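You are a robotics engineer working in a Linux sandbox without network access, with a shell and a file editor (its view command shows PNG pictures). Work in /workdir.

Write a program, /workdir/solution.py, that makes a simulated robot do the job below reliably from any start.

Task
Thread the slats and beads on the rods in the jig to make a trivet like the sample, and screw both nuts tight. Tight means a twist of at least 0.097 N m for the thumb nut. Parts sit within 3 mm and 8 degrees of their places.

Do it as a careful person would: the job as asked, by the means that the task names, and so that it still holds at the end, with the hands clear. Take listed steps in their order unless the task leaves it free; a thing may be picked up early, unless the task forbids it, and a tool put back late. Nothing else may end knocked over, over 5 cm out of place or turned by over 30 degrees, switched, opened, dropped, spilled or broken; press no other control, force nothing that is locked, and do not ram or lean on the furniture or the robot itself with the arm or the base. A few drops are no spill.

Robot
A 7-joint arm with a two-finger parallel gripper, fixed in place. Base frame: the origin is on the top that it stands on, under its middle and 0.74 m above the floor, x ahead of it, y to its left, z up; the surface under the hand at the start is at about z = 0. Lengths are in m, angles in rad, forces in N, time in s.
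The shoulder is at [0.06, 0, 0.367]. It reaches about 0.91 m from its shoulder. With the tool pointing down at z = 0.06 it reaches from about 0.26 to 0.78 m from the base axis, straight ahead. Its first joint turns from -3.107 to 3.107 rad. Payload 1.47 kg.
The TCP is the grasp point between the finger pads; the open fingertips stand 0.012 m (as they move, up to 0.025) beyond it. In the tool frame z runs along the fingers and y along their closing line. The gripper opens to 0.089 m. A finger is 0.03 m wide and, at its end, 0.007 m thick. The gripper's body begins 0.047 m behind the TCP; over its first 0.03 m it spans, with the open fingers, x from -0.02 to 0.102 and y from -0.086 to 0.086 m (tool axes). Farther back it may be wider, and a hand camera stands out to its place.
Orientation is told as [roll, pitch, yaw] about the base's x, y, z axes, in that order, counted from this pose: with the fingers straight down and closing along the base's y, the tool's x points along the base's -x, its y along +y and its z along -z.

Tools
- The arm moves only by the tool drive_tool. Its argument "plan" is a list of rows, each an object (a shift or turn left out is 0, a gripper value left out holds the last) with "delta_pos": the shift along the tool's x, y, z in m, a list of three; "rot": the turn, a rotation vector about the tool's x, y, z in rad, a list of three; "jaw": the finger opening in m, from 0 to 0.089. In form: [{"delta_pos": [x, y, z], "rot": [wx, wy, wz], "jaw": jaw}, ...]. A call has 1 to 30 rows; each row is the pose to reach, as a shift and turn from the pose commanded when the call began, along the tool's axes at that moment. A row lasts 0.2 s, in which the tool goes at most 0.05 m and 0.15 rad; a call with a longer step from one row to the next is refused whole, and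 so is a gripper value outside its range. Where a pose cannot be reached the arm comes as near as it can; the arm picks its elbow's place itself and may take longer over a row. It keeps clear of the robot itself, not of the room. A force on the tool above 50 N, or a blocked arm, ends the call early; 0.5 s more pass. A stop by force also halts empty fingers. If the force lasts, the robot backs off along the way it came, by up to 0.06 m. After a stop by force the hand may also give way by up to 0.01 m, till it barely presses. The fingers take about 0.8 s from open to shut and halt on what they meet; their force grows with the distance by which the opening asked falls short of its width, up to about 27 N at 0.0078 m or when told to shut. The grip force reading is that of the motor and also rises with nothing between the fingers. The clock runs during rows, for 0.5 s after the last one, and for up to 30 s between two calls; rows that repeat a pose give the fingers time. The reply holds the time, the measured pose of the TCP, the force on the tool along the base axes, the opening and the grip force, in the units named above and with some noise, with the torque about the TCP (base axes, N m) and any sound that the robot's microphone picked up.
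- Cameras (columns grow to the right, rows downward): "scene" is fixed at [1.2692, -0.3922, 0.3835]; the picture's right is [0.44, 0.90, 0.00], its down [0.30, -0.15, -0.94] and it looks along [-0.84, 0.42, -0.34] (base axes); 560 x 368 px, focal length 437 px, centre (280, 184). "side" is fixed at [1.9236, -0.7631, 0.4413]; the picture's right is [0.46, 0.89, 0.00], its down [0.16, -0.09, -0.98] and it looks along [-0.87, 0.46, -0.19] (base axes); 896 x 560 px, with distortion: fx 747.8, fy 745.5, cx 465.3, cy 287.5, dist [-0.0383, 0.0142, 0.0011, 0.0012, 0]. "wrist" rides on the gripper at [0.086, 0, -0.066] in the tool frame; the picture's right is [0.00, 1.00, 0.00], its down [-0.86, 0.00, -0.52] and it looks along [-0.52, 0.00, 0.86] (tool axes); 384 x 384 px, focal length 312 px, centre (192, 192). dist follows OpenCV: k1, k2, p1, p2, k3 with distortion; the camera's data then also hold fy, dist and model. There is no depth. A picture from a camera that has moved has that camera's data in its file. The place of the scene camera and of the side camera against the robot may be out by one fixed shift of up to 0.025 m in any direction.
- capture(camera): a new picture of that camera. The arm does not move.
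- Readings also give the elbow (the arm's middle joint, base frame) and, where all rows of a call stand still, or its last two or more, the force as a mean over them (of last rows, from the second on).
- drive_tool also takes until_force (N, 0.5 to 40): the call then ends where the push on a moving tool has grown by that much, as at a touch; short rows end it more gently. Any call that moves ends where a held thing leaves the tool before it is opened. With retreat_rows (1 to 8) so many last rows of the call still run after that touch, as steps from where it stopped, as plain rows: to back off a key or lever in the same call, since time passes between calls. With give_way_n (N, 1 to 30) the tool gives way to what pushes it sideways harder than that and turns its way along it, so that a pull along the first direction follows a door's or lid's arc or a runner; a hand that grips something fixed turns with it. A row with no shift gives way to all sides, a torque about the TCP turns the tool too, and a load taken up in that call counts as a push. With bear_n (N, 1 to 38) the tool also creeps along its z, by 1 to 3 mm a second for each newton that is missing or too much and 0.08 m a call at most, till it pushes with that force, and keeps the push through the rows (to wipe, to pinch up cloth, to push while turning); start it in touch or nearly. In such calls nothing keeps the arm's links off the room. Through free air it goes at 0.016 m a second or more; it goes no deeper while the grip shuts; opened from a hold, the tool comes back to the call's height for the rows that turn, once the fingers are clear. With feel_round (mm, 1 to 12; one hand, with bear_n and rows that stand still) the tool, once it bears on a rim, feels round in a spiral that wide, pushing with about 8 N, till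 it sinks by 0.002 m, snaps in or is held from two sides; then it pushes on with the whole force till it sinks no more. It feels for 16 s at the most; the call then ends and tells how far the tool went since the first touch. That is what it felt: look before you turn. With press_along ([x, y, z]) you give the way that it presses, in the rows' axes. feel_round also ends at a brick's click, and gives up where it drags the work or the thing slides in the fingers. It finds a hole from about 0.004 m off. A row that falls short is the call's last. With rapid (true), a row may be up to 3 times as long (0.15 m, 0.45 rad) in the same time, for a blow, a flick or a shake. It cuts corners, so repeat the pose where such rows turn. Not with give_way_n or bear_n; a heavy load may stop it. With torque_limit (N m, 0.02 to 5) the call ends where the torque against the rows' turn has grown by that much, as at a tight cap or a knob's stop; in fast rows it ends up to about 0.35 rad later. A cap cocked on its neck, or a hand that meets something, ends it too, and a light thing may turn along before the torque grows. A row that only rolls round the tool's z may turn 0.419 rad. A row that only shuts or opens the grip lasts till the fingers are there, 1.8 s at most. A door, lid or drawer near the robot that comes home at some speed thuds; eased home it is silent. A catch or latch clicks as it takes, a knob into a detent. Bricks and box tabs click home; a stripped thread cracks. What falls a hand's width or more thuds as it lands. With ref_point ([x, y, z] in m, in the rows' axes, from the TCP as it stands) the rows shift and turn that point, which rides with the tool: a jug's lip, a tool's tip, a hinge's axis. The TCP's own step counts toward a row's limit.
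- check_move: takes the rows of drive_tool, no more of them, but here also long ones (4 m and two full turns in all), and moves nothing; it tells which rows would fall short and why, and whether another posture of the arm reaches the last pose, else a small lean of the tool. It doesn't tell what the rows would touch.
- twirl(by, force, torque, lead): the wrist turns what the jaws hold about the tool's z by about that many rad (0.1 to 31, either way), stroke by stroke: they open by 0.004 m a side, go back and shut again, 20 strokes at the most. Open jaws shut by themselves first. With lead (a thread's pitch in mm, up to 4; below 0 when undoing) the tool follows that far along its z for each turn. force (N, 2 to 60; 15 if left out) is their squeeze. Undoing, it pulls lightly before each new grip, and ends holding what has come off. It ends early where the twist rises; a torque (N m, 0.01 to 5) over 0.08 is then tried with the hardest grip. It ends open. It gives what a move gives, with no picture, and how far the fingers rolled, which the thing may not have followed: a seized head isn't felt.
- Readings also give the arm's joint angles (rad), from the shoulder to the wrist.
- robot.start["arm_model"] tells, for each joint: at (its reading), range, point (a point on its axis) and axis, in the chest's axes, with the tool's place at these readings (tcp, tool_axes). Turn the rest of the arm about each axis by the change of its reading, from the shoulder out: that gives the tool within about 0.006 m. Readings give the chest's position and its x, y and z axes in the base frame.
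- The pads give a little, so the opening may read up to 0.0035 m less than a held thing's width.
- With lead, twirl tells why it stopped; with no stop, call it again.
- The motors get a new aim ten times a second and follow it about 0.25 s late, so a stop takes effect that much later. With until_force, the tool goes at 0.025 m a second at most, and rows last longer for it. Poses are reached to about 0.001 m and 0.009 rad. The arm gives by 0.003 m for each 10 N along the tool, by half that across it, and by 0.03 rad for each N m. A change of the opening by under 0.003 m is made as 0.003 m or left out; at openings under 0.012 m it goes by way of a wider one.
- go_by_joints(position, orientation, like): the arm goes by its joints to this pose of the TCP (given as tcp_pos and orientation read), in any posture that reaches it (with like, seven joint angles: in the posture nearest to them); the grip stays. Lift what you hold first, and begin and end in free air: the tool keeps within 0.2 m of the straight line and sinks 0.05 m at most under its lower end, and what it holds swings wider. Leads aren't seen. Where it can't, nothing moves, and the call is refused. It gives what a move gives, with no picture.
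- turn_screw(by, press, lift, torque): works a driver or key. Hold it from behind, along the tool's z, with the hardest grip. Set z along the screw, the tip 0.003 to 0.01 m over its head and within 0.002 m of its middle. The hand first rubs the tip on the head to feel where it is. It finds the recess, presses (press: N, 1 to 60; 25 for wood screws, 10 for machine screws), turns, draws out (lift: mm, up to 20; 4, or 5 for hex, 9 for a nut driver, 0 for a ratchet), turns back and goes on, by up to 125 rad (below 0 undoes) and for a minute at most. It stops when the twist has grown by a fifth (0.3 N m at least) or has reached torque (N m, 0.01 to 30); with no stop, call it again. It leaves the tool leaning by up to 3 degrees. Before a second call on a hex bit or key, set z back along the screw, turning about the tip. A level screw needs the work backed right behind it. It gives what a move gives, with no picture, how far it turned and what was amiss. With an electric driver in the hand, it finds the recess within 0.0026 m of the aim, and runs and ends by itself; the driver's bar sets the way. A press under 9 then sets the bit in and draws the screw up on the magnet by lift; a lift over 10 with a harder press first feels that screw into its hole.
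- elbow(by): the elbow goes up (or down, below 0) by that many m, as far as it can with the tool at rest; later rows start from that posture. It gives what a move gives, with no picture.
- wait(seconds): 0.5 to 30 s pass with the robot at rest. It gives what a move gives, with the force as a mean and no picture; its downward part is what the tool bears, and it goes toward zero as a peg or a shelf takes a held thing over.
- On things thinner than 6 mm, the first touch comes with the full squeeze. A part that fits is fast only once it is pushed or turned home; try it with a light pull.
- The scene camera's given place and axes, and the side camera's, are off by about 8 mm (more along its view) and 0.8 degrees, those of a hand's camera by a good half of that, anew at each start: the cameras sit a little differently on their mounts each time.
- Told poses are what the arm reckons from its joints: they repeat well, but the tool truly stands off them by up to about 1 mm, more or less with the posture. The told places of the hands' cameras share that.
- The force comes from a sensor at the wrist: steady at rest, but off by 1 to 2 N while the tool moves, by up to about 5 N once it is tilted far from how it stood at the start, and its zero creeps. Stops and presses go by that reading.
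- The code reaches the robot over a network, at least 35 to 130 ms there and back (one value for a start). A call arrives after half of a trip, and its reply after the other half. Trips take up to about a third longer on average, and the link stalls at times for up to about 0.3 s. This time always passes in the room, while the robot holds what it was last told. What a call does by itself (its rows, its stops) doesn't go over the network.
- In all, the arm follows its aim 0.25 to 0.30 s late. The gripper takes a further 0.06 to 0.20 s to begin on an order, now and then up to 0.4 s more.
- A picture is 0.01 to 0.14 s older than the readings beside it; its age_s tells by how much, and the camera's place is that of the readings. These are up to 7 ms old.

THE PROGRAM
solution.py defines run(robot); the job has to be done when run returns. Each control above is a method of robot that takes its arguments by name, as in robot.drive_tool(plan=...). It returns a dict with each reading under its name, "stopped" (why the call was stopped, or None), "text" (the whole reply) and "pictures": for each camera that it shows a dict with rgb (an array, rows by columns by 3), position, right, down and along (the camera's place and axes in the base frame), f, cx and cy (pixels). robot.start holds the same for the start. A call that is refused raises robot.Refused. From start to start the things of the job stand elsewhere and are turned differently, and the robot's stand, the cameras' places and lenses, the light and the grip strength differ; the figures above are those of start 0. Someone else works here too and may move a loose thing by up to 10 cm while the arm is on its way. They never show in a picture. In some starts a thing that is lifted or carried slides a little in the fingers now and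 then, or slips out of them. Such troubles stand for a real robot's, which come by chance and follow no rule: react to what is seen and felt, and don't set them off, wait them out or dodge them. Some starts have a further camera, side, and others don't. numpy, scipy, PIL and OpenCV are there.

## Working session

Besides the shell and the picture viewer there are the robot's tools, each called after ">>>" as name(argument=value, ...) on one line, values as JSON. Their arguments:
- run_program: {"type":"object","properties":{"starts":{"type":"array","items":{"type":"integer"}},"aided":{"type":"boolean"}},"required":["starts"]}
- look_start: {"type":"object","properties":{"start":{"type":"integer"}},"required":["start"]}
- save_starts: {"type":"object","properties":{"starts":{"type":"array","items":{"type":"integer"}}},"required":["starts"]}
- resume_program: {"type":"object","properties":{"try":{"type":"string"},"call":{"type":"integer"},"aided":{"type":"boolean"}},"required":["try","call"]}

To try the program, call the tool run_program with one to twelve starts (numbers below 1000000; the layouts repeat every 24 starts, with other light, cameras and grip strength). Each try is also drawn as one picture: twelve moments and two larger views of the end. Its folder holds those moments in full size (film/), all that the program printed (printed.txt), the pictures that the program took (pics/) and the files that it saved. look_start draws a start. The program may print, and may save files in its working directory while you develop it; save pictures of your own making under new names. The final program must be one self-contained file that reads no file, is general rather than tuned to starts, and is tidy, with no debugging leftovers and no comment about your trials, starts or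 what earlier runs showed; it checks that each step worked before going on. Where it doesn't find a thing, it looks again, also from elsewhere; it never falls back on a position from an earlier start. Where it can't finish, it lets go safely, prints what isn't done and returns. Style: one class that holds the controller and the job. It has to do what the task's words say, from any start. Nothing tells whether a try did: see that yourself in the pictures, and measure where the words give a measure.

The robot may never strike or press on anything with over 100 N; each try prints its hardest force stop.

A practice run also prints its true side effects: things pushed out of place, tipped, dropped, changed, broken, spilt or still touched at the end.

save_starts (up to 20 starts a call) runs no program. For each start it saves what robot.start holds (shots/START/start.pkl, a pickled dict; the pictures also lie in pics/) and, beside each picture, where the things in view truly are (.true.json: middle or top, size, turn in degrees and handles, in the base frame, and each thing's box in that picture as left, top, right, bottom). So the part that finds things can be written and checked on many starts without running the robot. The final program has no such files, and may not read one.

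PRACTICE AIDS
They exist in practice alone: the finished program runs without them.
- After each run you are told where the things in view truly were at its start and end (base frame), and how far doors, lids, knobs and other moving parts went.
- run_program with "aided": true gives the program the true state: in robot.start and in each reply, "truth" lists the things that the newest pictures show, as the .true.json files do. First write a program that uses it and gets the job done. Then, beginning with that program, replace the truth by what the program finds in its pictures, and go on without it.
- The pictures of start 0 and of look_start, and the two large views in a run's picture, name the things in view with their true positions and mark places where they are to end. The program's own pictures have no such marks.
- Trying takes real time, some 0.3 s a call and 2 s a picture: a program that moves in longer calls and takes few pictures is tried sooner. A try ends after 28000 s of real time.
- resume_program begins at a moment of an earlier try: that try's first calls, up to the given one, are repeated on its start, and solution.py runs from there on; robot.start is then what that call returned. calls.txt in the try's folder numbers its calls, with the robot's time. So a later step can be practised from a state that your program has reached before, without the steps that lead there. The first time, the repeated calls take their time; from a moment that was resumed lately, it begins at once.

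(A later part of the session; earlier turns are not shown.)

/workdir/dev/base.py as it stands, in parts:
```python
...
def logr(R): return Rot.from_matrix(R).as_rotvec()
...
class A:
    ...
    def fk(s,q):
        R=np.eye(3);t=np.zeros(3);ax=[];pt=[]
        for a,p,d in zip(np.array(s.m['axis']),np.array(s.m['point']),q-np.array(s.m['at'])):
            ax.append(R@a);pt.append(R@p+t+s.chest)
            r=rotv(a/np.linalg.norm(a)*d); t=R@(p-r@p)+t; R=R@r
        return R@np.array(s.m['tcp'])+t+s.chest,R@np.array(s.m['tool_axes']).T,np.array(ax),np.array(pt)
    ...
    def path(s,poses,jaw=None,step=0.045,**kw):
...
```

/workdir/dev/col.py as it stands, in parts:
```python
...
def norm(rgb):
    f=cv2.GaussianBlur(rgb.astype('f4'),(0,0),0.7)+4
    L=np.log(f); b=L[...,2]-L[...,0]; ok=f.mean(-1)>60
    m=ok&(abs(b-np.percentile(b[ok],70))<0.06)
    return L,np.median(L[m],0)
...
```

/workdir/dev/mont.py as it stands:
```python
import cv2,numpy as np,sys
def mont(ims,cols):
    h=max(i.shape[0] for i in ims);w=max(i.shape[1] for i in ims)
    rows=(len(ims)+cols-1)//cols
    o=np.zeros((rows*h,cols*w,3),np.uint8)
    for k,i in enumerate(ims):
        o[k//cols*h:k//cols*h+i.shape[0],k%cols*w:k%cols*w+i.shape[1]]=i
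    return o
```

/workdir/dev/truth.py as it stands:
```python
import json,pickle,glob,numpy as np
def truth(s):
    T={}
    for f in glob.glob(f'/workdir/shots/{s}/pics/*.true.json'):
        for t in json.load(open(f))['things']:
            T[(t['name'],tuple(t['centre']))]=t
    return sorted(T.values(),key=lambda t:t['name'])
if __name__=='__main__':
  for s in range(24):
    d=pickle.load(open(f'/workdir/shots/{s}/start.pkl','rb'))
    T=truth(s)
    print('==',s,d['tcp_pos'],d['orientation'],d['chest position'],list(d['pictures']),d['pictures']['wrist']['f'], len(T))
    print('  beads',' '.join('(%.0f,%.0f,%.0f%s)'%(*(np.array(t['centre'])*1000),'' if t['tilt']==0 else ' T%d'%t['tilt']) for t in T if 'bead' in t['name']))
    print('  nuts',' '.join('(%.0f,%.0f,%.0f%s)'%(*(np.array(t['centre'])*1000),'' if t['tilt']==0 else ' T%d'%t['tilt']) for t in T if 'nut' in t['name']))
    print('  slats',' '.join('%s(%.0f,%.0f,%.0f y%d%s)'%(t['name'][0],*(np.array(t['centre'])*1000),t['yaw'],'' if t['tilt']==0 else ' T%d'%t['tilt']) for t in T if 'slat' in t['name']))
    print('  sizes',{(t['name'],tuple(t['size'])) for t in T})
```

View /workdir/view/a.png

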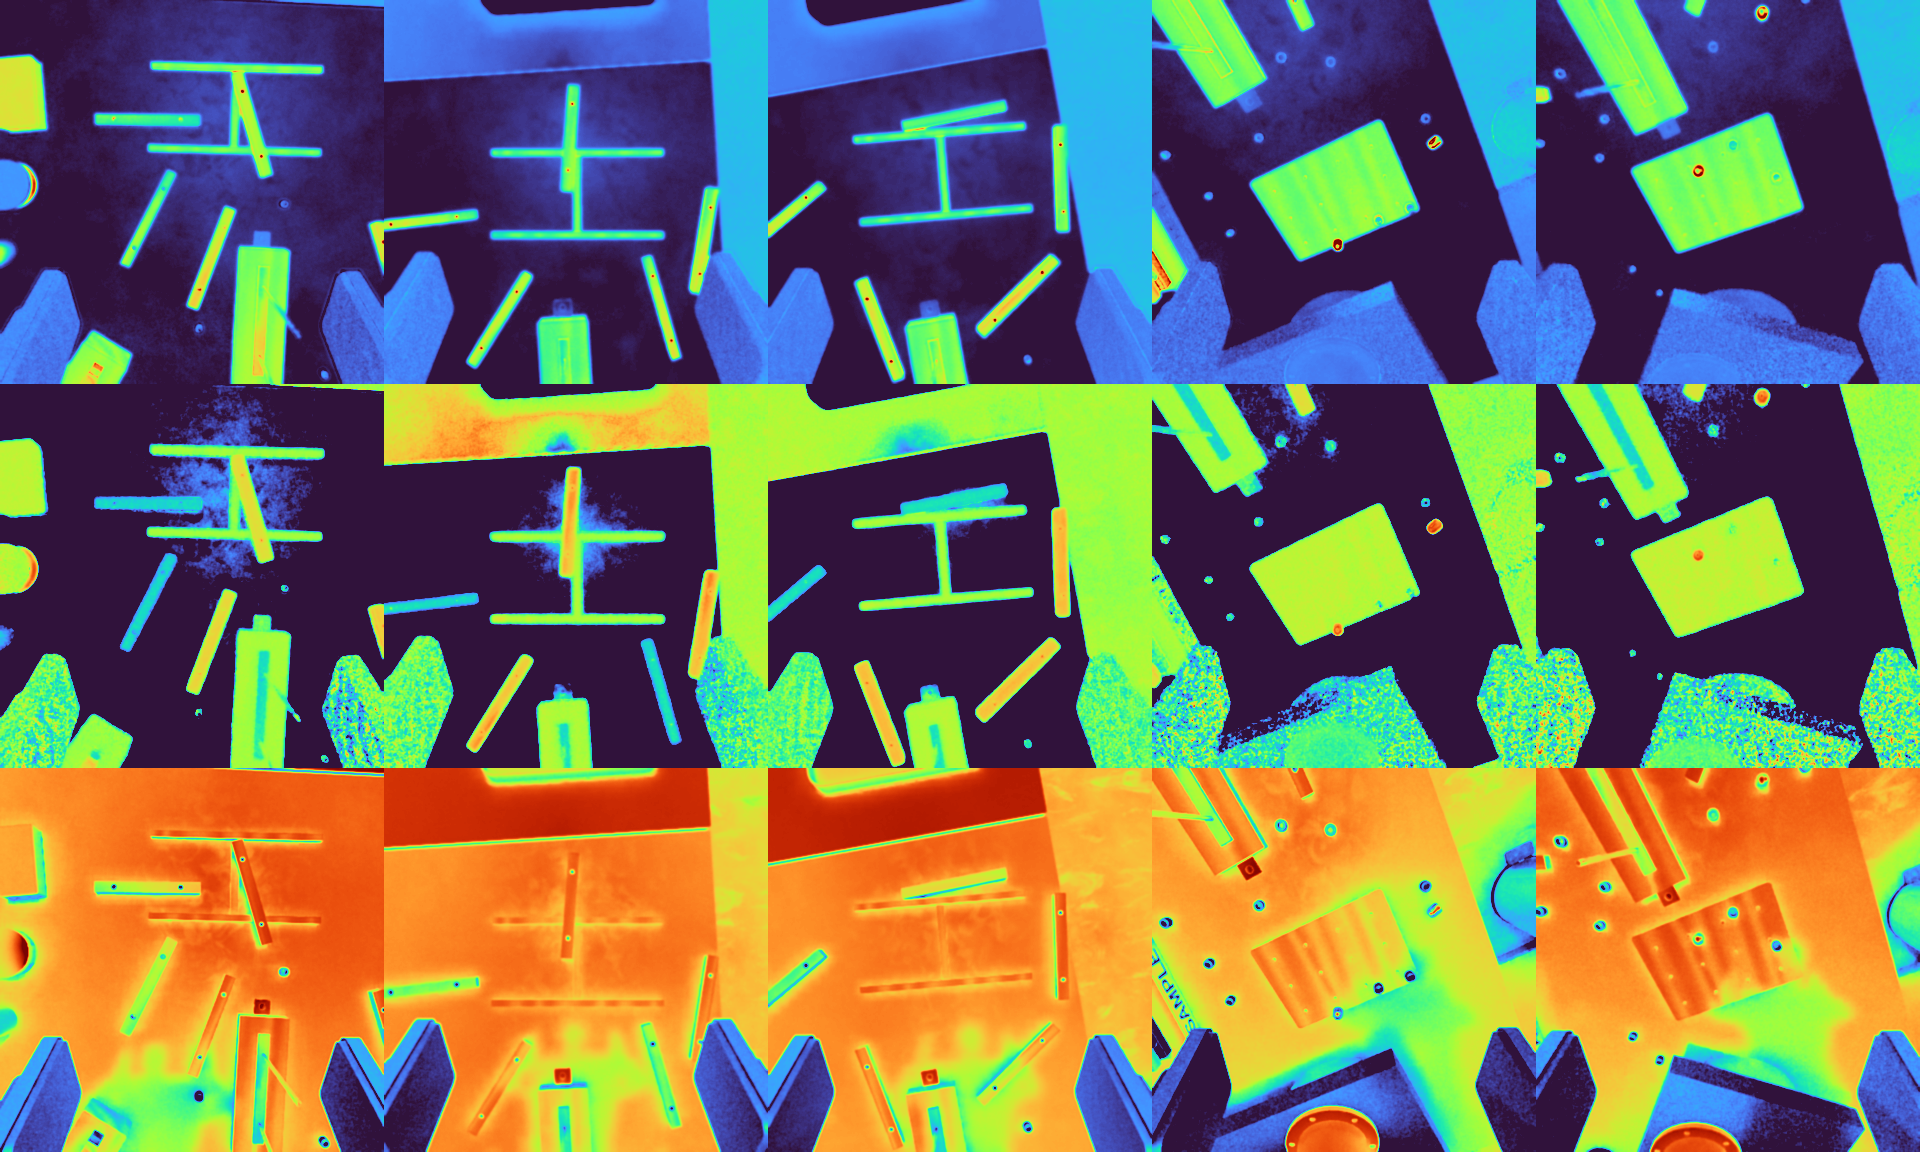

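```bash
cd /workdir; python3 - <<'E'
import sys;sys.path.insert(0,'dev')
from base import *
np.set_printoptions(precision=5,suppress=True,linewidth=150)
M=[]
for s in range(24):
    d=pickle.load(open(f'shots/{s}/start.pkl','rb')); w=d['pictures']['wrist']; m=d['arm_model']
    R=np.array(m['tool_axes']).T; C=np.stack([w['right'],w['down'],w['along']],1)
    M.append(np.r_[R.T@(w['position']-d['tcp_pos']),(R.T@C)[:,2],(R.T@C)[:,0]])
M=np.array(M);print(M.mean(0),M.std(0),sep='\n')
M=[]
for s in (2,7,10,18,21):
  for l in pickle.load(open(f'runs/006_start{s}/log.pkl','rb')):
    w=l['pic'];R=l['R'];C=np.stack([w['right'],w['down'],w['along']],1)
    M.append(np.r_[R.T@(w['position']-l['p']),(R.T@C)[:,2],(R.T@C)[:,0]])
M=np.array(M);print(M.mean(0),M.std(0),sep='\n')
E
python3 -c "
import sys,glob,pickle;sys.path.insert(0,'/workdir/dev')
from mont import *
c=lambda s,x,y,w:cv2.resize(cv2.imread(f'/workdir/shots/{s}/pics/000_scene.png')[y:y+w,x:x+w],(450,450),interpolation=cv2.INTER_CUBIC)
ims=[c(5,30,0,180),c(16,130,0,180),c(3,20,0,130),c(20,0,0,140)]
cv2.imwrite('/workdir/view/a.png',cv2.convertScaleAbs(mont(ims,4),alpha=1.5))
"
```

```text
[ 0.08656 -0.00006 -0.06607 -0.51728 -0.00024  0.85582 -0.00027  1.       0.00012]
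[0.00097 0.00061 0.00052 0.00085 0.00083 0.0005  0.00076 0.      0.00079]
[ 0.08647 -0.00004 -0.06616 -0.51706  0.00008  0.85595 -0.00044  1.      -0.00035]
[0.00056 0.00067 0.00029 0.00121 0.00155 0.00073 0.00113 0.00004 0.00169]
```

View /workdir/view/a.png

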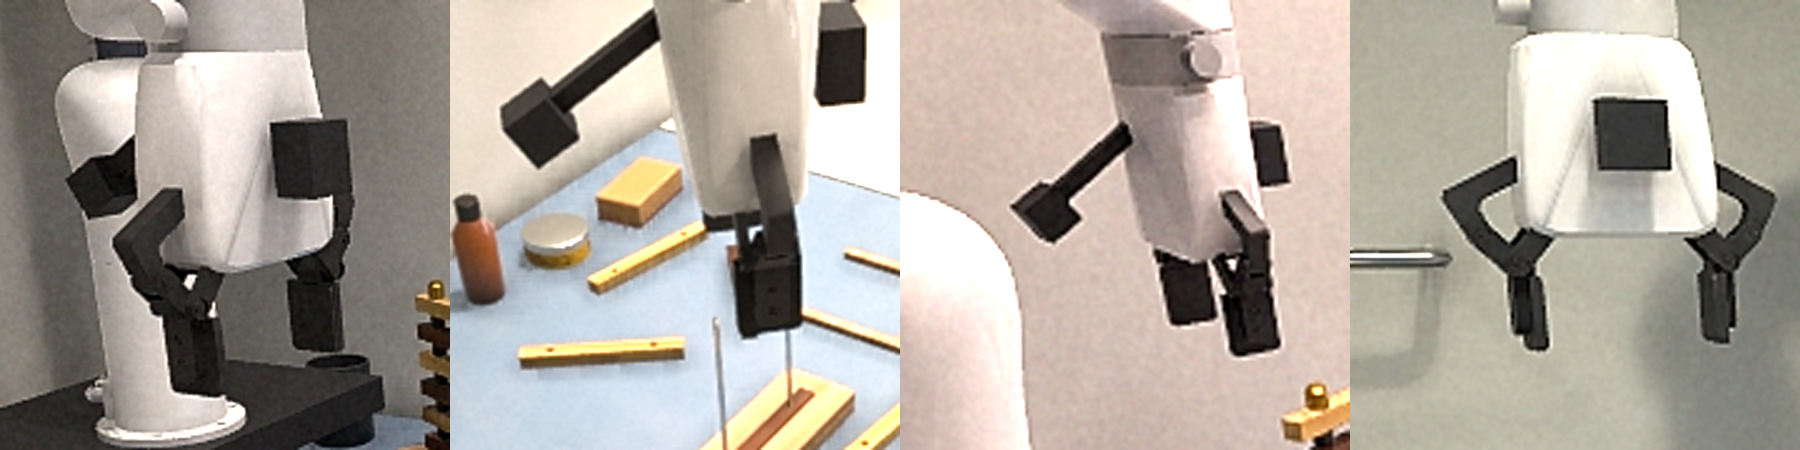

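```bash
cd /workdir; python3 - <<'E'
import sys;sys.path.insert(0,'dev')
from base import *
np.set_printoptions(precision=1,suppress=True,linewidth=170)
a=np.arcsin(0.517)
M=np.array([[0,1,0],[-np.cos(a),0,-np.sin(a)],[-np.sin(a),0,np.cos(a)]]).T
for s in (2,7):
  A_=A(Rec(start=pickle.load(open(f'shots/{s}/start.pkl','rb'))))
  for l in pickle.load(open(f'runs/006_start{s}/log.pkl','rb')):
    w=l['pic'];R=l['R'];C=np.stack([w['right'],w['down'],w['along']],1)
    Rt=C@M.T; p=w['position']-Rt@[0.0865,0,-0.0661]
    pf,Rf=A_.fk(l['q'])[:2]
    print(s,l['p']*1000,'cam-tcp',(p-l['p'])*1000,'tool',R.T@(p-l['p'])*1000,logr(Rt@R.T)*1000,'fk-tcp',(pf-l['p'])*1000,logr(Rf@R.T)*1000,w['age_s'])
E
```

```text
2 [416.1 -61.3 419.8] cam-tcp [ 0.5  0.4 -0. ] tool [ 0.3 -0.5  0.3] [ 1.5 -0.8 -0.2] fk-tcp [-0.2 -0.2  0.3] [-0.3 -0.8 -0.5] 0.04
2 [463.9  63.5 359.6] cam-tcp [0.6 0.5 0. ] tool [ 0.6 -0.4  0.3] [ 1.9 -1.   1.6] fk-tcp [-0.1 -0.2 -0.1] [-0.1 -0.4  1.3] 0.032
2 [710.7  26.8 360.5] cam-tcp [0.7 0.6 0. ] tool [ 0.7 -0.5  0.4] [ 0.4  0.3 -0.3] fk-tcp [0.1 1.3 0.6] [ 0.1 -0.2  0.2] 0.03
2 [ 701.4 -182.8  360.5] cam-tcp [0.5 0.7 0.1] tool [ 0.3 -0.8  0.1] [ 0.8 -0.3 -0.6] fk-tcp [-0.4 -0.1 -0.2] [-0.3  0.  -2.1] 0.052
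2 [ 430.9 -165.1  360.5] cam-tcp [0.7 0.6 0. ] tool [ 0.4 -0.8  0.2] [ 0.8 -0.3  0.1] fk-tcp [0.1 0.4 0.2] [ 0.6 -1.2 -0.6] 0.054
2 [ 342.4 -151.6  330.8] cam-tcp [0.4 0.3 0.7] tool [ 0.4 -0.4 -0.6] [ 2.3 -0.6 -1. ] fk-tcp [ 0.2 -0.4  0.5] [ 1.  -2.2 -2. ] 0.039
2 [374.2  65.4 330.1] cam-tcp [0.7 0.5 0.1] tool [ 0.8 -0.4  0. ] [ 0.4 -0.5 -0.9] fk-tcp [-0.4  0.1 -0.5] [-0.9  2.2 -0.7] 0.04
2 [502.5 -13.3 299.7] cam-tcp [ 0.8  0.7 -0. ] tool [0.7 0.8 0.1] [ 0.5 -1.   1.4] fk-tcp [ 0.4 -0.2  0.5] [-0.1 -2.1 -1. ] 0.043
2 [ 489.5 -105.5  300.1] cam-tcp [0.8 0.7 0.3] tool [-1.   0.1 -0.4] [-0.1 -1.1  0.1] fk-tcp [-0.  -0.3 -0.2] [-0.4 -1.1 -0.9] 0.041
2 [495.  -73.7 269.8] cam-tcp [0.6 1.1 0.1] tool [-0.9  0.9 -0.1] [ 2.7 -1.2  1.3] fk-tcp [-0.2  0.1 -0.5] [0.5 0.4 0.8] 0.048
2 [509.9 -76.1 268.2] cam-tcp [0.7 0.8 0.2] tool [-1.   0.2 -0.2] [ 2.1 -0.9  0.7] fk-tcp [-0.3  0.1 -0.3] [1.4 1.2 1.1] 0.033
7 [420.2  16.8 420.5] cam-tcp [-0.6  0.4 -0.1] tool [-0.6 -0.5 -0.2] [-1.1  0.4 -0.6] fk-tcp [-0.2  0.4 -0.2] [-0.9  0.4  1.5] 0.02
7 [444.2 148.3 359.2] cam-tcp [-0.7  0.1  0.6] tool [-0.2 -0.3 -0.8] [-1.  -1.1 -1.3] fk-tcp [ 0.2 -0.5  0.3] [-0.6 -0.3 -0.8] 0.048
7 [694.2 157.8 359.2] cam-tcp [-0.6  0.6  0.3] tool [-0.2 -0.8 -0.5] [-0.9 -1.9 -0.7] fk-tcp [-0.1 -1.  -0.8] [-1.3  2.4 -1.3] 0.027
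7 [722.8 -50.7 360. ] cam-tcp [-0.8 -0.9 -0.1] tool [-0.7  0.9 -0.3] [-2.8 -0.2 -3.9] fk-tcp [0.2 0.3 1.1] [-1.2 -1.3 -0.2] 0.027
7 [453.3 -81.2 359.7] cam-tcp [-0.6  0.4 -0.2] tool [-0.6 -0.3 -0.2] [-1.8  0.7 -2.4] fk-tcp [0.3 0.3 0.1] [-2.1  0.   0.1] 0.033
7 [363.3 -85.3 330.2] cam-tcp [-0.4  1.   0.2] tool [-0.7 -0.8 -0.3] [ 0.4  1.2 -1. ] fk-tcp [-0.1 -0.4 -0. ] [ 1.2  1.3 -2.4] 0.025
7 [355.4 134.  329.8] cam-tcp [-0.5  0.5 -0.1] tool [-0.3 -0.7  0.1] [-1.2 -0.9 -0.9] fk-tcp [-0.1 -0.4 -0.3] [ 0.5  0.5 -1.7] 0.046
7 [496.7  80.5 299.8] cam-tcp [-0.3  0.1  0.1] tool [ 0.2 -0.3 -0.1] [-1.8 -1.6 -1.1] fk-tcp [ 0.1 -0.4 -0.4] [-1.2 -0.1 -0.8] 0.027
7 [500.2 -14.9 300.3] cam-tcp [-0.2  0.8 -0. ] tool [-0.4  0.7 -0. ] [-4.6  0.4  0.4] fk-tcp [ 0.2 -0.4 -0.2] [-0.5  0.1 -0. ] 0.034
7 [499.7  20.1 269.3] cam-tcp [-0.1  0.3 -0.1] tool [-0.   0.4  0.1] [ 3.4 -1.2 -1.3] fk-tcp [ 0.   0.4 -0.3] [-0.8  1.   1.4] 0.036
7 [516.4  22.9 269. ] cam-tcp [-0.4  0.5  0.1] tool [-0.2  0.6 -0.1] [-1.6 -1.  -2.1] fk-tcp [ 0.2 -0.6  0.2] [-0.2 -1.3 -2.9] 0.034
```

```bash
cd /workdir; cat > dev/vis.py <<'E'
import numpy as np, cv2, pickle
from types import SimpleNamespace as Rec
from scipy.spatial.transform import Rotation as Rot
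from scipy.optimize import least_squares
from scipy import ndimage
def rotv(w): return cv2.Rodrigues(np.asarray(w,float))[0]
def logr(R): return Rot.from_matrix(R).as_rotvec()
_a=np.arcsin(0.517)
MOUNT_R=np.array([[0,1,0],[-np.cos(_a),0,-np.sin(_a)],[-np.sin(_a),0,np.cos(_a)]]).T
MOUNT_P=np.array([0.0865,0,-0.0661])
def rings(prof,n=24):
    a=np.arange(n)*2*np.pi/n
    return np.vstack([np.c_[r*np.cos(a),r*np.sin(a),z+0*a] for r,z in prof])
def box(l,w,h): return np.array([[x*l,y*w,z*h] for x in(-.5,.5) for y in(-.5,.5) for z in(-.5,.5)])
BEAD=rings([(0.0055,-0.0063),(0.007,-0.004),(0.007,0.004),(0.0055,0.0063)])
class V:
    def __init__(s): s.mount=np.zeros(6); s.white=None
    def view(s,l,use_tcp=False):
        w=l['pic'];C=np.stack([w['right'],w['down'],w['along']],1)
        R=Rot.from_matrix(C@MOUNT_R.T).as_matrix();p=w['position']-R@MOUNT_P
        if use_tcp: R,p=l['R'],l['p']
        f=cv2.GaussianBlur(w['rgb'].astype('f4'),(0,0),0.7)+4
        L=np.log(f)
        if s.white is None:
            b=L[...,2]-L[...,0];ok=f.mean(-1)>60
            s.white=np.median(L[ok&(abs(b-np.percentile(b[ok],70))<0.06)],0)
        L=L-s.white; warm=L[...,0]-L[...,2]
        return Rec(p=p,R=R,f=w['f'],c=np.array([w['cx'],w['cy']])-0.5,rgb=np.exp(L),warm=warm,yel=(L[...,1]-L[...,2])/np.maximum(warm,0.2),lum=L.mean(-1),gap=l['gap'],raw=w['rgb'])
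    def cam(s,v,m=None):
        m=s.mount if m is None else m
        return v.p+v.R@(MOUNT_P+m[:3]),v.R@MOUNT_R@rotv(m[3:])
    def proj(s,v,P,m=None):
        o,C=s.cam(v,m);d=(P-o)@C
        return v.f*d[...,:2]/d[...,2:]+v.c
    def onplane(s,v,uv,z):
        o,C=s.cam(v);uv=np.asarray(uv,float);d=np.concatenate([(uv-v.c)/v.f,np.ones(uv.shape[:-1]+(1,))],-1)@C.T
        return o+d*((z-o[2])/d[...,2:])
    def bead_blobs(s,v):
        g=np.exp(v.lum).astype('f4')
        k=int(v.f*0.03/s.cam(v)[0][2])|1
        bg=cv2.morphologyEx(g,cv2.MORPH_CLOSE,cv2.getStructuringElement(cv2.MORPH_ELLIPSE,(k,k)))
        m=ndimage.binary_fill_holes((g<0.66*bg)&(v.yel*v.warm<0.75)).astype('u1')
        n,lab,st,ce=cv2.connectedComponentsWithStats(m)
        out=[]
        for i in range(1,n):
            P=s.onplane(v,ce[i],0.0065);h=cv2.convexHull(s.proj(v,P+BEAD).astype('f4'))
            ar=cv2.contourArea(h);x,y,w,hh=cv2.boundingRect(h)
            if 0.6<st[i,4]/ar<1.7 and st[i,2]<1.35*w and st[i,3]<1.35*hh and min(ce[i].min(),383-ce[i].max())>w*0.7: out.append(P)
        return out
    def outline(s,v,P,step=1.5):
        uv=s.proj(v,P);idx=cv2.convexHull(uv.astype('f4'),returnPoints=False)[:,0];nx=np.roll(idx,-1)
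        e=uv[nx]-uv[idx];ln=np.linalg.norm(e,axis=1);cum=np.r_[0,np.cumsum(ln)]
        t=(np.arange(0,1,1/np.clip(cum[-1]//step,12,200))*cum[-1])+1e-6;k=np.searchsorted(cum,t)-1;k=k.clip(0,len(idx)-1);fr=((t-cum[k])/ln[k])[:,None]
        Q=P[idx[k]]*(1-fr)+P[nx[k]]*fr;n=np.c_[e[k,1],-e[k,0]]/ln[k,None]
        return Q,n
    def dark_edges(s,v,Q,n,reach):
        uv=s.proj(v,Q);t=np.arange(-reach-.5,reach+.6,0.25)
        xy=(uv[:,None]+n[:,None]*t[:,None]).astype('f4')
        g=cv2.remap(v.rgb.mean(-1),xy[...,0],xy[...,1],cv2.INTER_CUBIC)
        d=g[:,4:]-g[:,:-4];k=d.argmax(1)
        return t[2:-2][k],d.max(1)
    def centre(s,v,P,shape=BEAD):
        off=np.zeros(3)
        for reach in (3,2,1.5):
            Q,n=s.outline(v,P+shape);d,w=s.dark_edges(v,Q,n,reach)
            A=np.c_[n,np.ones(len(n))];W=np.ones(len(n))
            for it in range(3):
                x=np.linalg.lstsq(A*W[:,None],d*W,rcond=None)[0];W=1/np.sqrt(1+((d-A@x)/0.4)**2)
            uv=s.proj(v,P)+x[:2];P=s.onplane(v,uv,P[2])
        return uv,P,np.median(abs(d-A@x)),x[2]
    def calibrate(s,views):
        tracks=[]
        for v in views:
            for P in s.bead_blobs(v):
                uv,P,q,_=s.centre(v,P)
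                for t in tracks:
                    if np.linalg.norm(np.mean([o[2] for o in t],0)-P)<0.02 and all(o[0] is not v for o in t): t.append((v,uv,P));break
                else: tracks.append([(v,uv,P)])
        tracks=[t for t in tracks if len(t)>=3]
        def res(x):
            B=x[6:].reshape(-1,3)
            return np.concatenate([s.proj(v,b,x[:6])-uv for b,t in zip(B,tracks) for v,uv,_ in t]+[x[:3]/0.03,x[3:6]/0.05])
        x0=np.r_[s.mount,np.concatenate([np.mean([o[2] for o in t],0) for t in tracks])]
        x=least_squares(res,x0,loss='soft_l1',f_scale=1.,x_scale=0.001).x
        r=least_squares(res,x,loss='cauchy',f_scale=0.4,x_scale=0.001)
        s.mount=r.x[:6];cov=np.linalg.inv(r.jac.T@r.jac)*0.25**2
        return r.x[6:].reshape(-1,3),r.fun[:-6],np.sqrt(np.diag(cov))[:6],tracks
if __name__=='__main__':
  import sys;sys.path.insert(0,'dev')
  from truth import truth
  np.set_printoptions(precision=2,suppress=True,linewidth=170)
  for s in (2,7,10,18,21):
    for tcp in (False,True):
      S=V();views=[S.view(l,tcp) for l in pickle.load(open(f'runs/006_start{s}/log.pkl','rb'))[:9]]
      B,r,sd,tr=S.calibrate(views)
      T=np.array([t['centre'] for t in truth(s) if 'bead' in t['name']]);E=np.array([b-T[np.linalg.norm(T-b,axis=1).argmin()] for b in B]);ok=np.linalg.norm(E,axis=1)<0.005
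      print(s,tcp,len(B),ok.sum(),len(r)//2,'med res',np.median(abs(r)).round(3),'mount',S.mount*1000,'sd',sd*1000,'err',E[ok].mean(0)*1000,E[ok].std(0)*1000)
E
python3 dev/vis.py
```

```text
2 False 11 10 59 med res 0.082 mount [ 3.56 -2.65  3.23 -1.53 -8.46  1.47] sd [0.42 0.4  0.6  1.26 0.88 0.42] err [0.77 0.98 0.16] [0.3  0.5  0.41]
2 True 11 10 59 med res 0.095 mount [ 3.69 -2.27  3.45 -2.43 -9.44  0.39] sd [0.43 0.41 0.68 1.32 0.91 0.46] err [-0.19  0.17  0.28] [0.36 0.47 0.57]
7 False 9 9 49 med res 0.082 mount [-1.49  2.15 -0.28 -0.74 -8.41  1.45] sd [0.48 0.49 0.69 1.41 1.08 0.52] err [-0.35  0.47  0.4 ] [0.31 0.38 0.39]
7 True 9 9 49 med res 0.105 mount [-0.74  2.03  0.46 -3.56 -8.03 -1.77] sd [0.51 0.55 0.69 1.45 1.21 0.61] err [0.01 0.17 0.13] [0.6  0.42 0.37]
10 False 10 10 54 med res 0.124 mount [ 3.17  3.14  3.65  0.43 -0.32  0.97] sd [0.62 0.51 0.81 1.82 1.15 0.57] err [-0.   -0.9  -1.31] [0.32 0.31 0.78]
10 True 10 10 54 med res 0.107 mount [ 2.89  3.66  2.97  0.48 -0.97  0.98] sd [0.56 0.48 0.71 1.6  1.07 0.49] err [-0.44 -0.63 -0.38] [0.31 0.24 0.39]
18 False 10 10 50 med res 0.071 mount [-1.61 -4.39  1.68  1.46 10.09  0.99] sd [0.55 0.5  0.85 1.69 1.15 0.51] err [0.29 0.22 1.06] [0.32 0.28 0.46]
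18 True 10 9 50 med res 0.122 mount [-2.95 -4.35  1.32  5.62  9.84  1.71] sd [0.67 0.59 1.04 2.07 1.29 0.69] err [-0.19  0.22 -0.01] [0.61 0.42 2.01]
21 False 9 9 48 med res 0.074 mount [ -4.03   0.74  11.48 -11.26  -4.71   1.31] sd [0.58 0.48 0.91 1.85 1.11 0.51] err [ 0.09  0.86 -1.52] [0.44 0.25 0.33]
21 True 9 9 48 med res 0.106 mount [-5.63  0.83  9.34 -7.28 -5.4   0.89] sd [0.6  0.55 0.92 1.9  1.27 0.6 ] err [ 0.22 -0.32  1.57] [0.45 0.45 0.6 ]
```

```bash
cd /workdir; cat > dev/vis2.py <<'E'
import sys;sys.path.insert(0,'/workdir/dev')
from vis import *
def sample(img,uv,interp=cv2.INTER_LINEAR):
    uv=np.asarray(uv,'f4'); return cv2.remap(np.asarray(img,'f4'),uv[...,0],uv[...,1],interp)
class V2(V):
    def mask(s,v,kind):
        if kind=='dark': return (v.warm>0.36)&(v.yel<0.49)&(v.lum>-1.6)
        if kind=='pale': return (v.warm>0.55)&(v.yel>0.645)
        return (v.warm>0.5)&(v.yel>0.5)&(v.yel<0.645)
    def bars(s,v,kind,z=0.012):
        c=s.onplane(v,v.c,z);g=np.arange(-0.33,0.33,0.0025)
        G=np.stack([*np.meshgrid(c[0]+g,c[1]+g),np.full((len(g),len(g)),z)],-1)
        o,C=s.cam(v);uv=s.proj(v,G);uv[(G-o)@C[:,2]<0.02]=-9
        m=sample(s.mask(v,kind),uv)
        X,Y=np.meshgrid(*[np.arange(-38,39)*0.0025]*2);angs=np.arange(36)*np.pi/36;S=[]
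        for a in angs:
            l,w=abs(X*np.cos(a)+Y*np.sin(a)),abs(Y*np.cos(a)-X*np.sin(a))
            core=(l<0.074)&(w<0.005);rim=(l<0.093)&(w<0.025)&((l>0.083)|(w>0.018))
            S.append(cv2.filter2D(m,-1,(core/core.sum()-rim/rim.sum()).astype('f4'),borderType=cv2.BORDER_CONSTANT))
        S=np.array(S);best=cv2.GaussianBlur(S.max(0),(0,0),1);out=[]
        while best.max()>0.62:
            i,j=np.unravel_index(best.argmax(),best.shape);a=angs[S[:,i,j].argmax()];out.append((G[i,j].copy(),a,best[i,j]))
            d=G-G[i,j];best[(abs(d@[np.cos(a),np.sin(a),0])<0.1)&(abs(d@[-np.sin(a),np.cos(a),0])<0.014)]=0
        return out
    def edges(s,v,Q,n,reach):
        uv=s.proj(v,Q);t=np.arange(-reach-.5,reach+.6,0.25);tan=n[:,::-1]*[1,-1]
        g=sum(sample(v.rgb,uv[:,None]+n[:,None]*t[:,None]+k*tan[:,None],cv2.INTER_CUBIC) for k in(-1,0,1))/3
        g=np.sqrt(np.maximum(g,0));d=np.linalg.norm(g[:,4:]-g[:,:-4],axis=-1);t=t[2:-2]
        k=(d*np.exp(-0.5*(t/reach)**2)).argmax(1)
        ok=(uv.min(1)>reach+2)&(uv.max(1)<381-reach)&(k>0)&(k<len(t)-1)
        return t[k],np.minimum(d.max(1)/0.03,1)*ok
    def box_edges(s,v,c,R,dim):
        o=R.T@(s.cam(v)[0]-c);Q=[];N=[];D=[]
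        for ax in range(3):
            a,b=(ax+1)%3,(ax+2)%3
            for sa in(-1,1):
                for sb in(-1,1):
                    if sa*o[a]<dim[a]/2 and sb*o[b]<dim[b]/2: continue
                    e=np.zeros((2,3));e[:,a]=sa*dim[a]/2;e[:,b]=sb*dim[b]/2;e[:,ax]=-dim[ax]/2,dim[ax]/2
                    uv=s.proj(v,c+e@R.T);ln=np.linalg.norm(uv[1]-uv[0])
                    if ln<5: continue
                    t=np.linspace(2/ln,1-2/ln,int(min(ln/1.5,40)))[:,None]
                    Q.append(e[0]*(1-t)+e[1]*t);N.append(np.tile((uv[1]-uv[0])[::-1]*[1,-1]/ln,(len(t),1)))
        return np.vstack(Q),np.vstack(N)
    def fit_box(s,views,c,R,dim,sig,reaches=(5,4,3,2,2,1.5)):
        dim=np.array(dim)
        for reach in reaches:
            A=[];B=[];W=[]
            for v in views:
                q,n=s.box_edges(v,c,R,dim);Q=c+q@R.T;d,w=s.edges(v,Q,n,reach);uv=s.proj(v,Q)
                g=np.stack([((s.proj(v,Q+1e-4*R[:,k])-uv)*n).sum(1)/1e-4 for k in range(3)],1)
                A.append(np.c_[g,np.cross(q,g),g*q/dim]);B.append(d);W.append(w)
            A,B,W=np.vstack(A),np.concatenate(B),np.concatenate(W);x=np.zeros(9)
            for it in range(4):
                w=W/(1+((B-A@x)/(0.3*reach))**2)
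                x=np.linalg.solve((A.T*w)@A+np.diag(1/np.array(sig)**2),(A.T*w)@B)
            c=c+R@x[:3];R=R@rotv(x[3:6]);dim=dim+x[6:]
        return c,R,dim,(W*(abs(B-A@x)<0.7)).sum()/max((W>0).sum(),1)
def draw(S,v,c,R,dim,img,k,col=(0,255,0)):
    q,n=S.box_edges(v,c,R,np.array(dim))
    for p in S.proj(v,c+q@R.T): cv2.circle(img,tuple(((p+.5)*k).astype(int)),1,col,-1)
if __name__=='__main__':
  from truth import truth
  from mont import mont
  np.set_printoptions(precision=1,suppress=True,linewidth=170)
  for s in (2,7,10,18,21):
      S=V2();views=[S.view(l) for l in pickle.load(open(f'runs/006_start{s}/log.pkl','rb'))]
      S.calibrate(views[:9]);T=[t for t in truth(s) if 'slat' in t['name']]
      for kind in('dark','pale'):
        tr=[]
        for v in views[:9]:
          for c,a,sc in S.bars(v,kind):
            for t in tr:
                if np.linalg.norm(t[0][0]-c)<0.03: t.append((c,a,sc,v));break
            else: tr.append([(c,a,sc,v)])
        for t in tr:
            c=np.mean([o[0] for o in t],0);a=max(t,key=lambda o:o[2])[1]
            wood=np.mean([S.mask(o[3],'wood')[tuple(S.proj(o[3],o[0]+rotv([0,0,o[1]])@[x,y,0]).astype(int).clip(0,383)[::-1])] for o in t for x in(-.06,0,.06) for y in(-.02,.02)])
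            jig=wood>0.6
            if jig:
                c=np.mean([S.onplane(o[3],S.proj(o[3],o[0]),0.033) for o in t],0)-[0,0,0.002]
                r=S.fit_box([o[3] for o in t],c,rotv([0,0,a]),[0.153,0.016,0.003],[.01,.01,.01,1e-5,1e-5,.1,.003,.001,1e-6])
                r2=S.fit_box([o[3] for o in t],r[0]*[1,1,0]+[0,0,0.015],r[1],[0.2,0.064,0.03],[.01,.01,.01,1e-5,1e-5,.1,.01,.01,.01],(8,8,6,4,3,2,2))
                print(s,'JIG',r[0]*1000,np.degrees(logr(r[1])),r[2]*1000,round(r[3],2),'|',r2[0]*1000,np.degrees(logr(r2[1])),r2[2]*1000,round(r2[3],2));continue
            c,R,dim,q=S.fit_box([o[3] for o in t],c,rotv([0,0,a]),[0.153,0.016,0.015],[.01,.01,.01,.02,.1,.1,1e-3,1e-6,1e-6])
            tt=min(T,key=lambda t:np.linalg.norm(t['centre']-c))
            print(s,kind,len(t),round(max(o[2] for o in t),2),(c-tt['centre'])*1000,np.degrees(Rot.from_matrix(R).as_euler('xyz')),tt['yaw']%180,tt['tilt'],dim[:1]*1000,round(q,2))
E
time python3 dev/vis2.py
```

```text
2 dark 5 0.98 [ 0.7  1.9 -0.8] [ -6.3  -0.1 156.5] 157.0 0 [152.3] 0.92
2 JIG [580.8 -70.9  23.3] [-0. -0. -0.] [153.8  16.6   3. ] 0.99 | [580.9 -70.8  22. ] [-0.   0.   0.1] [200.2  70.2   0.1] 0.98
2 JIG [457.7 213.1  24.8] [ -0.   -0.  151.8] [147.3  22.    3. ] 0.96 | [457.8 216.3  10.2] [  0.   -0.  151.8] [190.5  55.6   0.1] 0.9
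2 dark 2 0.93 [0.9 1.2 0.2] [-3.2 -1.7 93.2] 93.0 0 [152.1] 0.92
2 pale 1 0.89 [-328.2  143.9  113.7] [  0.5   9.4 149. ] 157.0 0 [153.2] 0.65
2 pale 1 0.66 [-258.8  131.    29.4] [  2.8  -4.1 155.4] 157.0 0 [150.6] 0.63
2 JIG [425.  267.   35.6] [ -0.   -0.  151.7] [153.   21.1   3. ] 0.88 | [423.9 261.8  10.9] [ -0.   -0.  151.7] [199.2  67.3  -0. ] 0.84
7 dark 5 0.98 [-0.3 -0.  -1.4] [-4.7 -0.1 93.4] 93.0 0 [151.8] 0.97
7 dark 5 0.98 [-0.9  0.5  0.7] [-6.1  0.4 12.7] 13.0 0 [152.] 0.94
7 JIG [479.6 -22.   23.4] [-0.   0.  -0.2] [153.1  16.4   3. ] 0.99 | [479.6 -21.7  21.9] [-0.  -0.  -0.1] [199.9  70.1   0.9] 0.97
7 dark 1 0.76 [-357.1  200.4   -8.5] [ 5.4  9.8 18.5] 145.0 0 [152.4] 0.8
7 dark 1 0.68 [-440.2  167.5   16.7] [-3.1 -2.6 13.5] 145.0 0 [152.7] 0.8
7 pale 4 0.98 [-0.9 -1.7 -0.1] [ 16.3   0.3 167.6] 167.0 0 [153.2] 0.94
7 pale 6 0.95 [-0.6  0.4 -0.5] [ -3.2  -0.1 144.7] 145.0 0 [152.8] 0.94
7 pale 2 0.96 [-0.3 -0.4 -0.6] [ -0.4  -5.6 172.8] 173.0 6 [151.8] 0.92
7 JIG [214.3 290.6  20.5] [ 0.   0.  14.3] [147.7  20.7   3. ] 0.85 | [207.2 289.    6.2] [-0.   0.  14.6] [178.   49.4  42.4] 0.64
10 JIG [480.4 -73.1  21.4] [-0.   0.  -0.1] [153.7  16.5   3. ] 0.93 | [480.3 -72.8  20.1] [-0.   0.   0.1] [200.5  70.2   0.7] 0.96
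10 dark 4 0.99 [ 0.5 -0.3 -1.3] [ -6.    0.5 119.8] 120.0 0 [152.4] 0.86
10 dark 2 0.93 [ 2.  -0.5 -8.7] [-2.3  0.9 91.2] 91.0 90 [154.7] 0.95
10 dark 1 0.68 [ 17.1 -49.   30.3] [-12.6  -0.4 119.8] 120.0 0 [153.] 0.69
10 dark 1 0.89 [-269.9  248.5   42.4] [ 9.5 -5.2  7.4] 11.0 0 [147.7] 0.84
10 dark 1 0.81 [-352.1  231.9   47.1] [ 10.3 -14.6   2.6] 11.0 0 [152.4] 0.85
10 pale 4 0.93 [ 0.2 -1.1 -2.5] [  3.   -0.1 124.3] 124.0 0 [153.] 0.84
10 pale 6 0.95 [ 0.4  0.  -0.7] [ 3.9  0.1 10.9] 11.0 0 [152.6] 0.9
10 pale 1 0.93 [  0.   -5.3 -12.2] [ 16.3   1.2 172.1] 172.0 0 [156.7] 1.0
10 pale 1 0.79 [-331.   238.7    3.5] [20.1  9.5 14. ] 11.0 0 [153.8] 0.88
10 pale 1 0.64 [-292.5  301.8   -0.8] [-1.4  7.5  6.6] 11.0 0 [152.1] 0.67
18 JIG [530.6 -71.9  24.2] [-0.  -0.  -0.1] [153.8  16.6   3. ] 0.99 | [530.6 -71.9  23. ] [-0. -0.  0.] [199.9  70.1   0.1] 0.96
18 dark 3 0.98 [0.4 0.3 0. ] [ 5.9  5.2 40.8] 41.0 8 [152.5] 0.95
18 dark 2 0.92 [-2.  -2.8  7.1] [ 6.9 -4.9 26.8] 28.0 0 [149.1] 0.92
18 pale 3 0.78 [ 1.  -0.9 -0.6] [-4.4 -0.5 -2. ] 178.0 0 [153.] 0.98
18 pale 1 0.71 [-299.9   70.6   34.2] [ -7.  -20.6 170.7] 121.0 0 [153.] 0.89
18 pale 1 0.88 [-315.2   78.8   73.2] [ -0.8  14.7 168.7] 121.0 0 [152.6] 0.65
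18 pale 1 0.83 [  5.7   7.2 -11.3] [ -3.4  -2.5 123.2] 121.0 0 [150.8] 0.97
21 dark 7 0.98 [ 0.5  0.1 -3. ] [-3.1  0.3 35.8] 36.0 0 [152.7] 0.92
21 JIG [ 288.9 -389.8   20.8] [  0.    0.  134.9] [153.7  16.5   3. ] 1.0 | [ 288.9 -389.6   19.7] [  0.   0. 135.] [200.5  70.4   0.5] 0.98
21 dark 3 0.94 [ 0.7 -2.2 -5.8] [  3.4   5.3 151.7] 152.0 4 [150.5] 0.84
21 pale 2 0.85 [-1.1 -0.1  4.6] [ 3.8 -8.  20.9] 21.0 0 [147.1] 0.97
21 pale 1 0.78 [ 42.8  -0.6 -51.3] [-21.   18.3 125.3] 135.0 0 [153.3] 0.99
real	0m17.244s
user	0m17.202s
sys	0m0.114s
```

```bash
cd /workdir; cat > dev/t1.py <<'E'
from vis2 import *
from truth import truth
np.set_printoptions(precision=2,suppress=True,linewidth=170)
for s in (2,7,10,18,21):
    S=V2();views=[S.view(l) for l in pickle.load(open(f'runs/006_start{s}/log.pkl','rb'))][:9]
    S.calibrate(views);out={}
    for t in truth(s):
        a=np.radians(t['yaw']);L=np.linspace(-.035,.035,9) if 'slat' in t['name'] else np.array([0,0.002,-0.002])
        P=np.array(t['centre'])+[0,0,0.007 if 'slat' in t['name'] else 0]+L[:,None]*[np.cos(a),np.sin(a),0]
        for v in views:
            uv=S.proj(v,P)
            if uv.min()>5 and uv[:,0].max()<378 and uv[:,1].max()<245: out.setdefault(t['name'],[]).append([np.median(sample(x,uv[None])) for x in(v.warm,v.yel,v.lum)])
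    v=views[0];m=cv2.erode((v.warm>0.5).astype('u1'),np.ones((15,15)))>0
    print(s,'wood',np.percentile(v.warm[m],[5,50,95]),np.percentile(v.yel[m],[5,50,95]), np.exp(S.white))
    for k,o in sorted(out.items()): print('   ',k,*np.percentile(o,[0,50,100],axis=0).T)
E
python3 dev/t1.py
```

```text
2 wood [0.67 0.75 1.06] [0.44 0.57 0.63] [ 98.32 117.05 141.32]
    black bead [0.13 0.22 0.6 ] [0.32 0.45 0.54] [-2.05 -0.89 -0.57]
    dark slat [0.63 0.71 0.81] [0.41 0.42 0.43] [-0.42 -0.35 -0.28]
    pale slat [0.81 0.86 0.97] [0.62 0.63 0.65] [0.02 0.22 0.29]
    thumb nut [1.11 1.2  1.24] [0.71 0.74 0.75] [-0.12  0.    0.11]
7 wood [0.62 0.72 0.79] [0.47 0.6  0.61] [159.59 160.42 162.61]
    black bead [0.1  0.18 0.32] [0.21 0.39 0.5 ] [-1.61 -0.95 -0.56]
    dark slat [0.6  0.73 0.82] [0.42 0.43 0.44] [-0.58 -0.4  -0.21]
    pale slat [0.67 0.8  0.9 ] [0.63 0.67 0.69] [0.02 0.11 0.19]
    thumb nut [0.63 0.63 0.63] [0.7 0.7 0.7] [0.07 0.07 0.07]
10 wood [0.63 0.72 0.8 ] [0.46 0.59 0.6 ] [146.9  150.84 151.56]
    black bead [0.12 0.19 0.38] [0.26 0.43 0.52] [-1.89 -0.92 -0.53]
    dark slat [0.64 0.65 0.71] [0.42 0.42 0.44] [-0.4  -0.33 -0.21]
    pale slat [0.69 0.78 0.89] [0.64 0.66 0.68] [0.06 0.15 0.23]
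    thumb nut [0.69 0.69 0.69] [0.71 0.71 0.71] [0.13 0.13 0.13]
18 wood [0.66 0.74 0.85] [0.46 0.57 0.6 ] [123.51 134.59 146.36]
    black bead [0.14 0.19 0.42] [0.24 0.41 0.56] [-1.95 -0.86 -0.41]
    dark slat [0.7  0.72 0.82] [0.41 0.42 0.43] [-0.58 -0.45 -0.4 ]
    pale slat [0.8  0.86 0.95] [0.63 0.64 0.65] [-0.07  0.11  0.19]
21 wood [0.66 0.74 0.8 ] [0.48 0.58 0.6 ] [112.54 123.23 134.47]
    black bead [0.1  0.2  0.59] [0.22 0.42 0.54] [-2.74 -0.93 -0.59]
    dark slat [0.61 0.67 0.78] [0.41 0.42 0.42] [-0.31 -0.26 -0.12]
    pale slat [0.76 0.83 0.95] [0.62 0.64 0.66] [0.05 0.16 0.3 ]
    thumb nut [0.78 0.89 0.89] [0.72 0.73 0.76] [0.12 0.2  0.41]
```

```bash
cd /workdir; cat > dev/t2.py <<'E'
from vis2 import *
from mont import mont
np.set_printoptions(precision=2,suppress=True,linewidth=170)
J={2:(580.9,-70.8,0),7:(479.6,-21.8,-0.15),10:(480.3,-73,0),18:(530.6,-71.9,0),21:(288.9,-389.7,135)}
ims=[]
for s in J:
    S=V2();views=[S.view(l) for l in pickle.load(open(f'runs/006_start{s}/log.pkl','rb'))]
    S.calibrate(views[:9]);c=np.array([J[s][0],J[s][1],0])/1000;a=np.radians(J[s][2]);e=np.array([np.cos(a),np.sin(a),0])
    for i in (7,8):
        v=views[i]
        X,Z=np.meshgrid(np.arange(-0.08,0.08,0.0005),np.arange(0.2,0,-0.0005))
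        P=c+X[...,None]*e+Z[...,None]*[0,0,1]
        im=sample(v.raw,S.proj(v,P),cv2.INTER_CUBIC).clip(0,255).astype('u1')[...,::-1].copy()
        for z in range(0,400,20): im[z,:10]=255
        for x in(60,260): im[:8,x]=(0,0,255);im[-8:,x]=(0,0,255)
        ims.append(im)
cv2.imwrite('view/a.png',mont(ims,5))
E
python3 dev/t2.py
```

```text
(no output)
```

View /workdir/view/a.png

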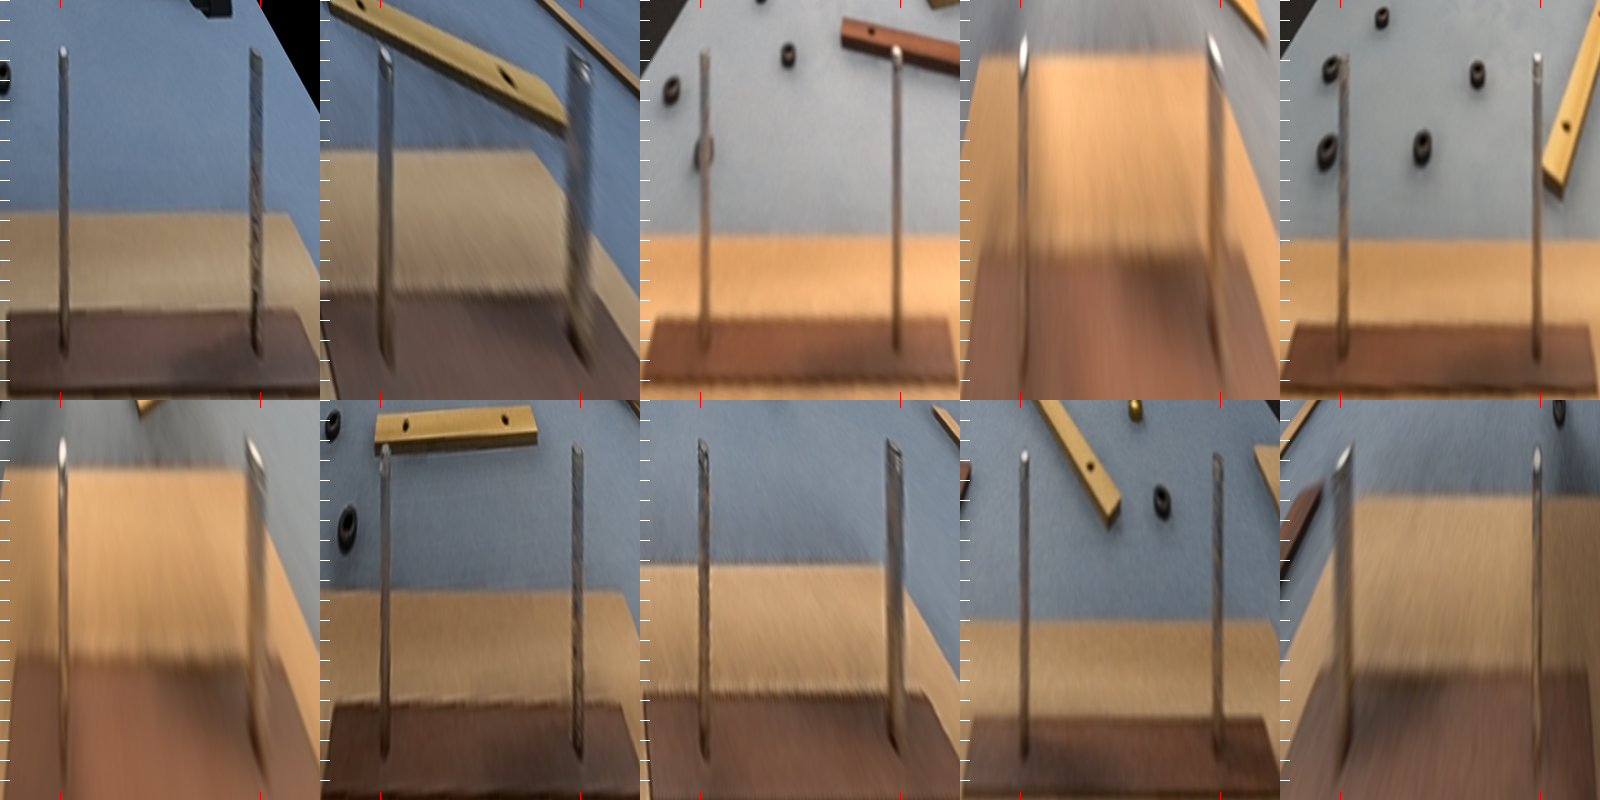

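```bash
cd /workdir; cat > dev/t3.py <<'E'
from vis2 import *
from mont import mont
ims=[]
for s,i in ((7,5),(21,5),(21,6),(10,6)):
    S=V2();views=[S.view(l) for l in pickle.load(open(f'runs/006_start{s}/log.pkl','rb'))]
    S.calibrate(views[:9]);v=views[i]
    X,Y=np.meshgrid(np.arange(-0.02,0.2,0.0005),np.arange(0.2,-0.2,-0.0005))
    P=np.stack([X,Y,0*X+0.1],-1)
    im=(sample(v.raw,S.proj(v,P),cv2.INTER_CUBIC).clip(0,255)**0.6*9.2).clip(0,255).astype('u1')[...,::-1].copy()
    im[::100,::4]=(0,255,0);im[::4,40::100]=(0,255,0)
    ims.append(im)
cv2.imwrite('view/a.png',mont(ims,4))
E
python3 dev/t3.py
```

```text
(no output)
```

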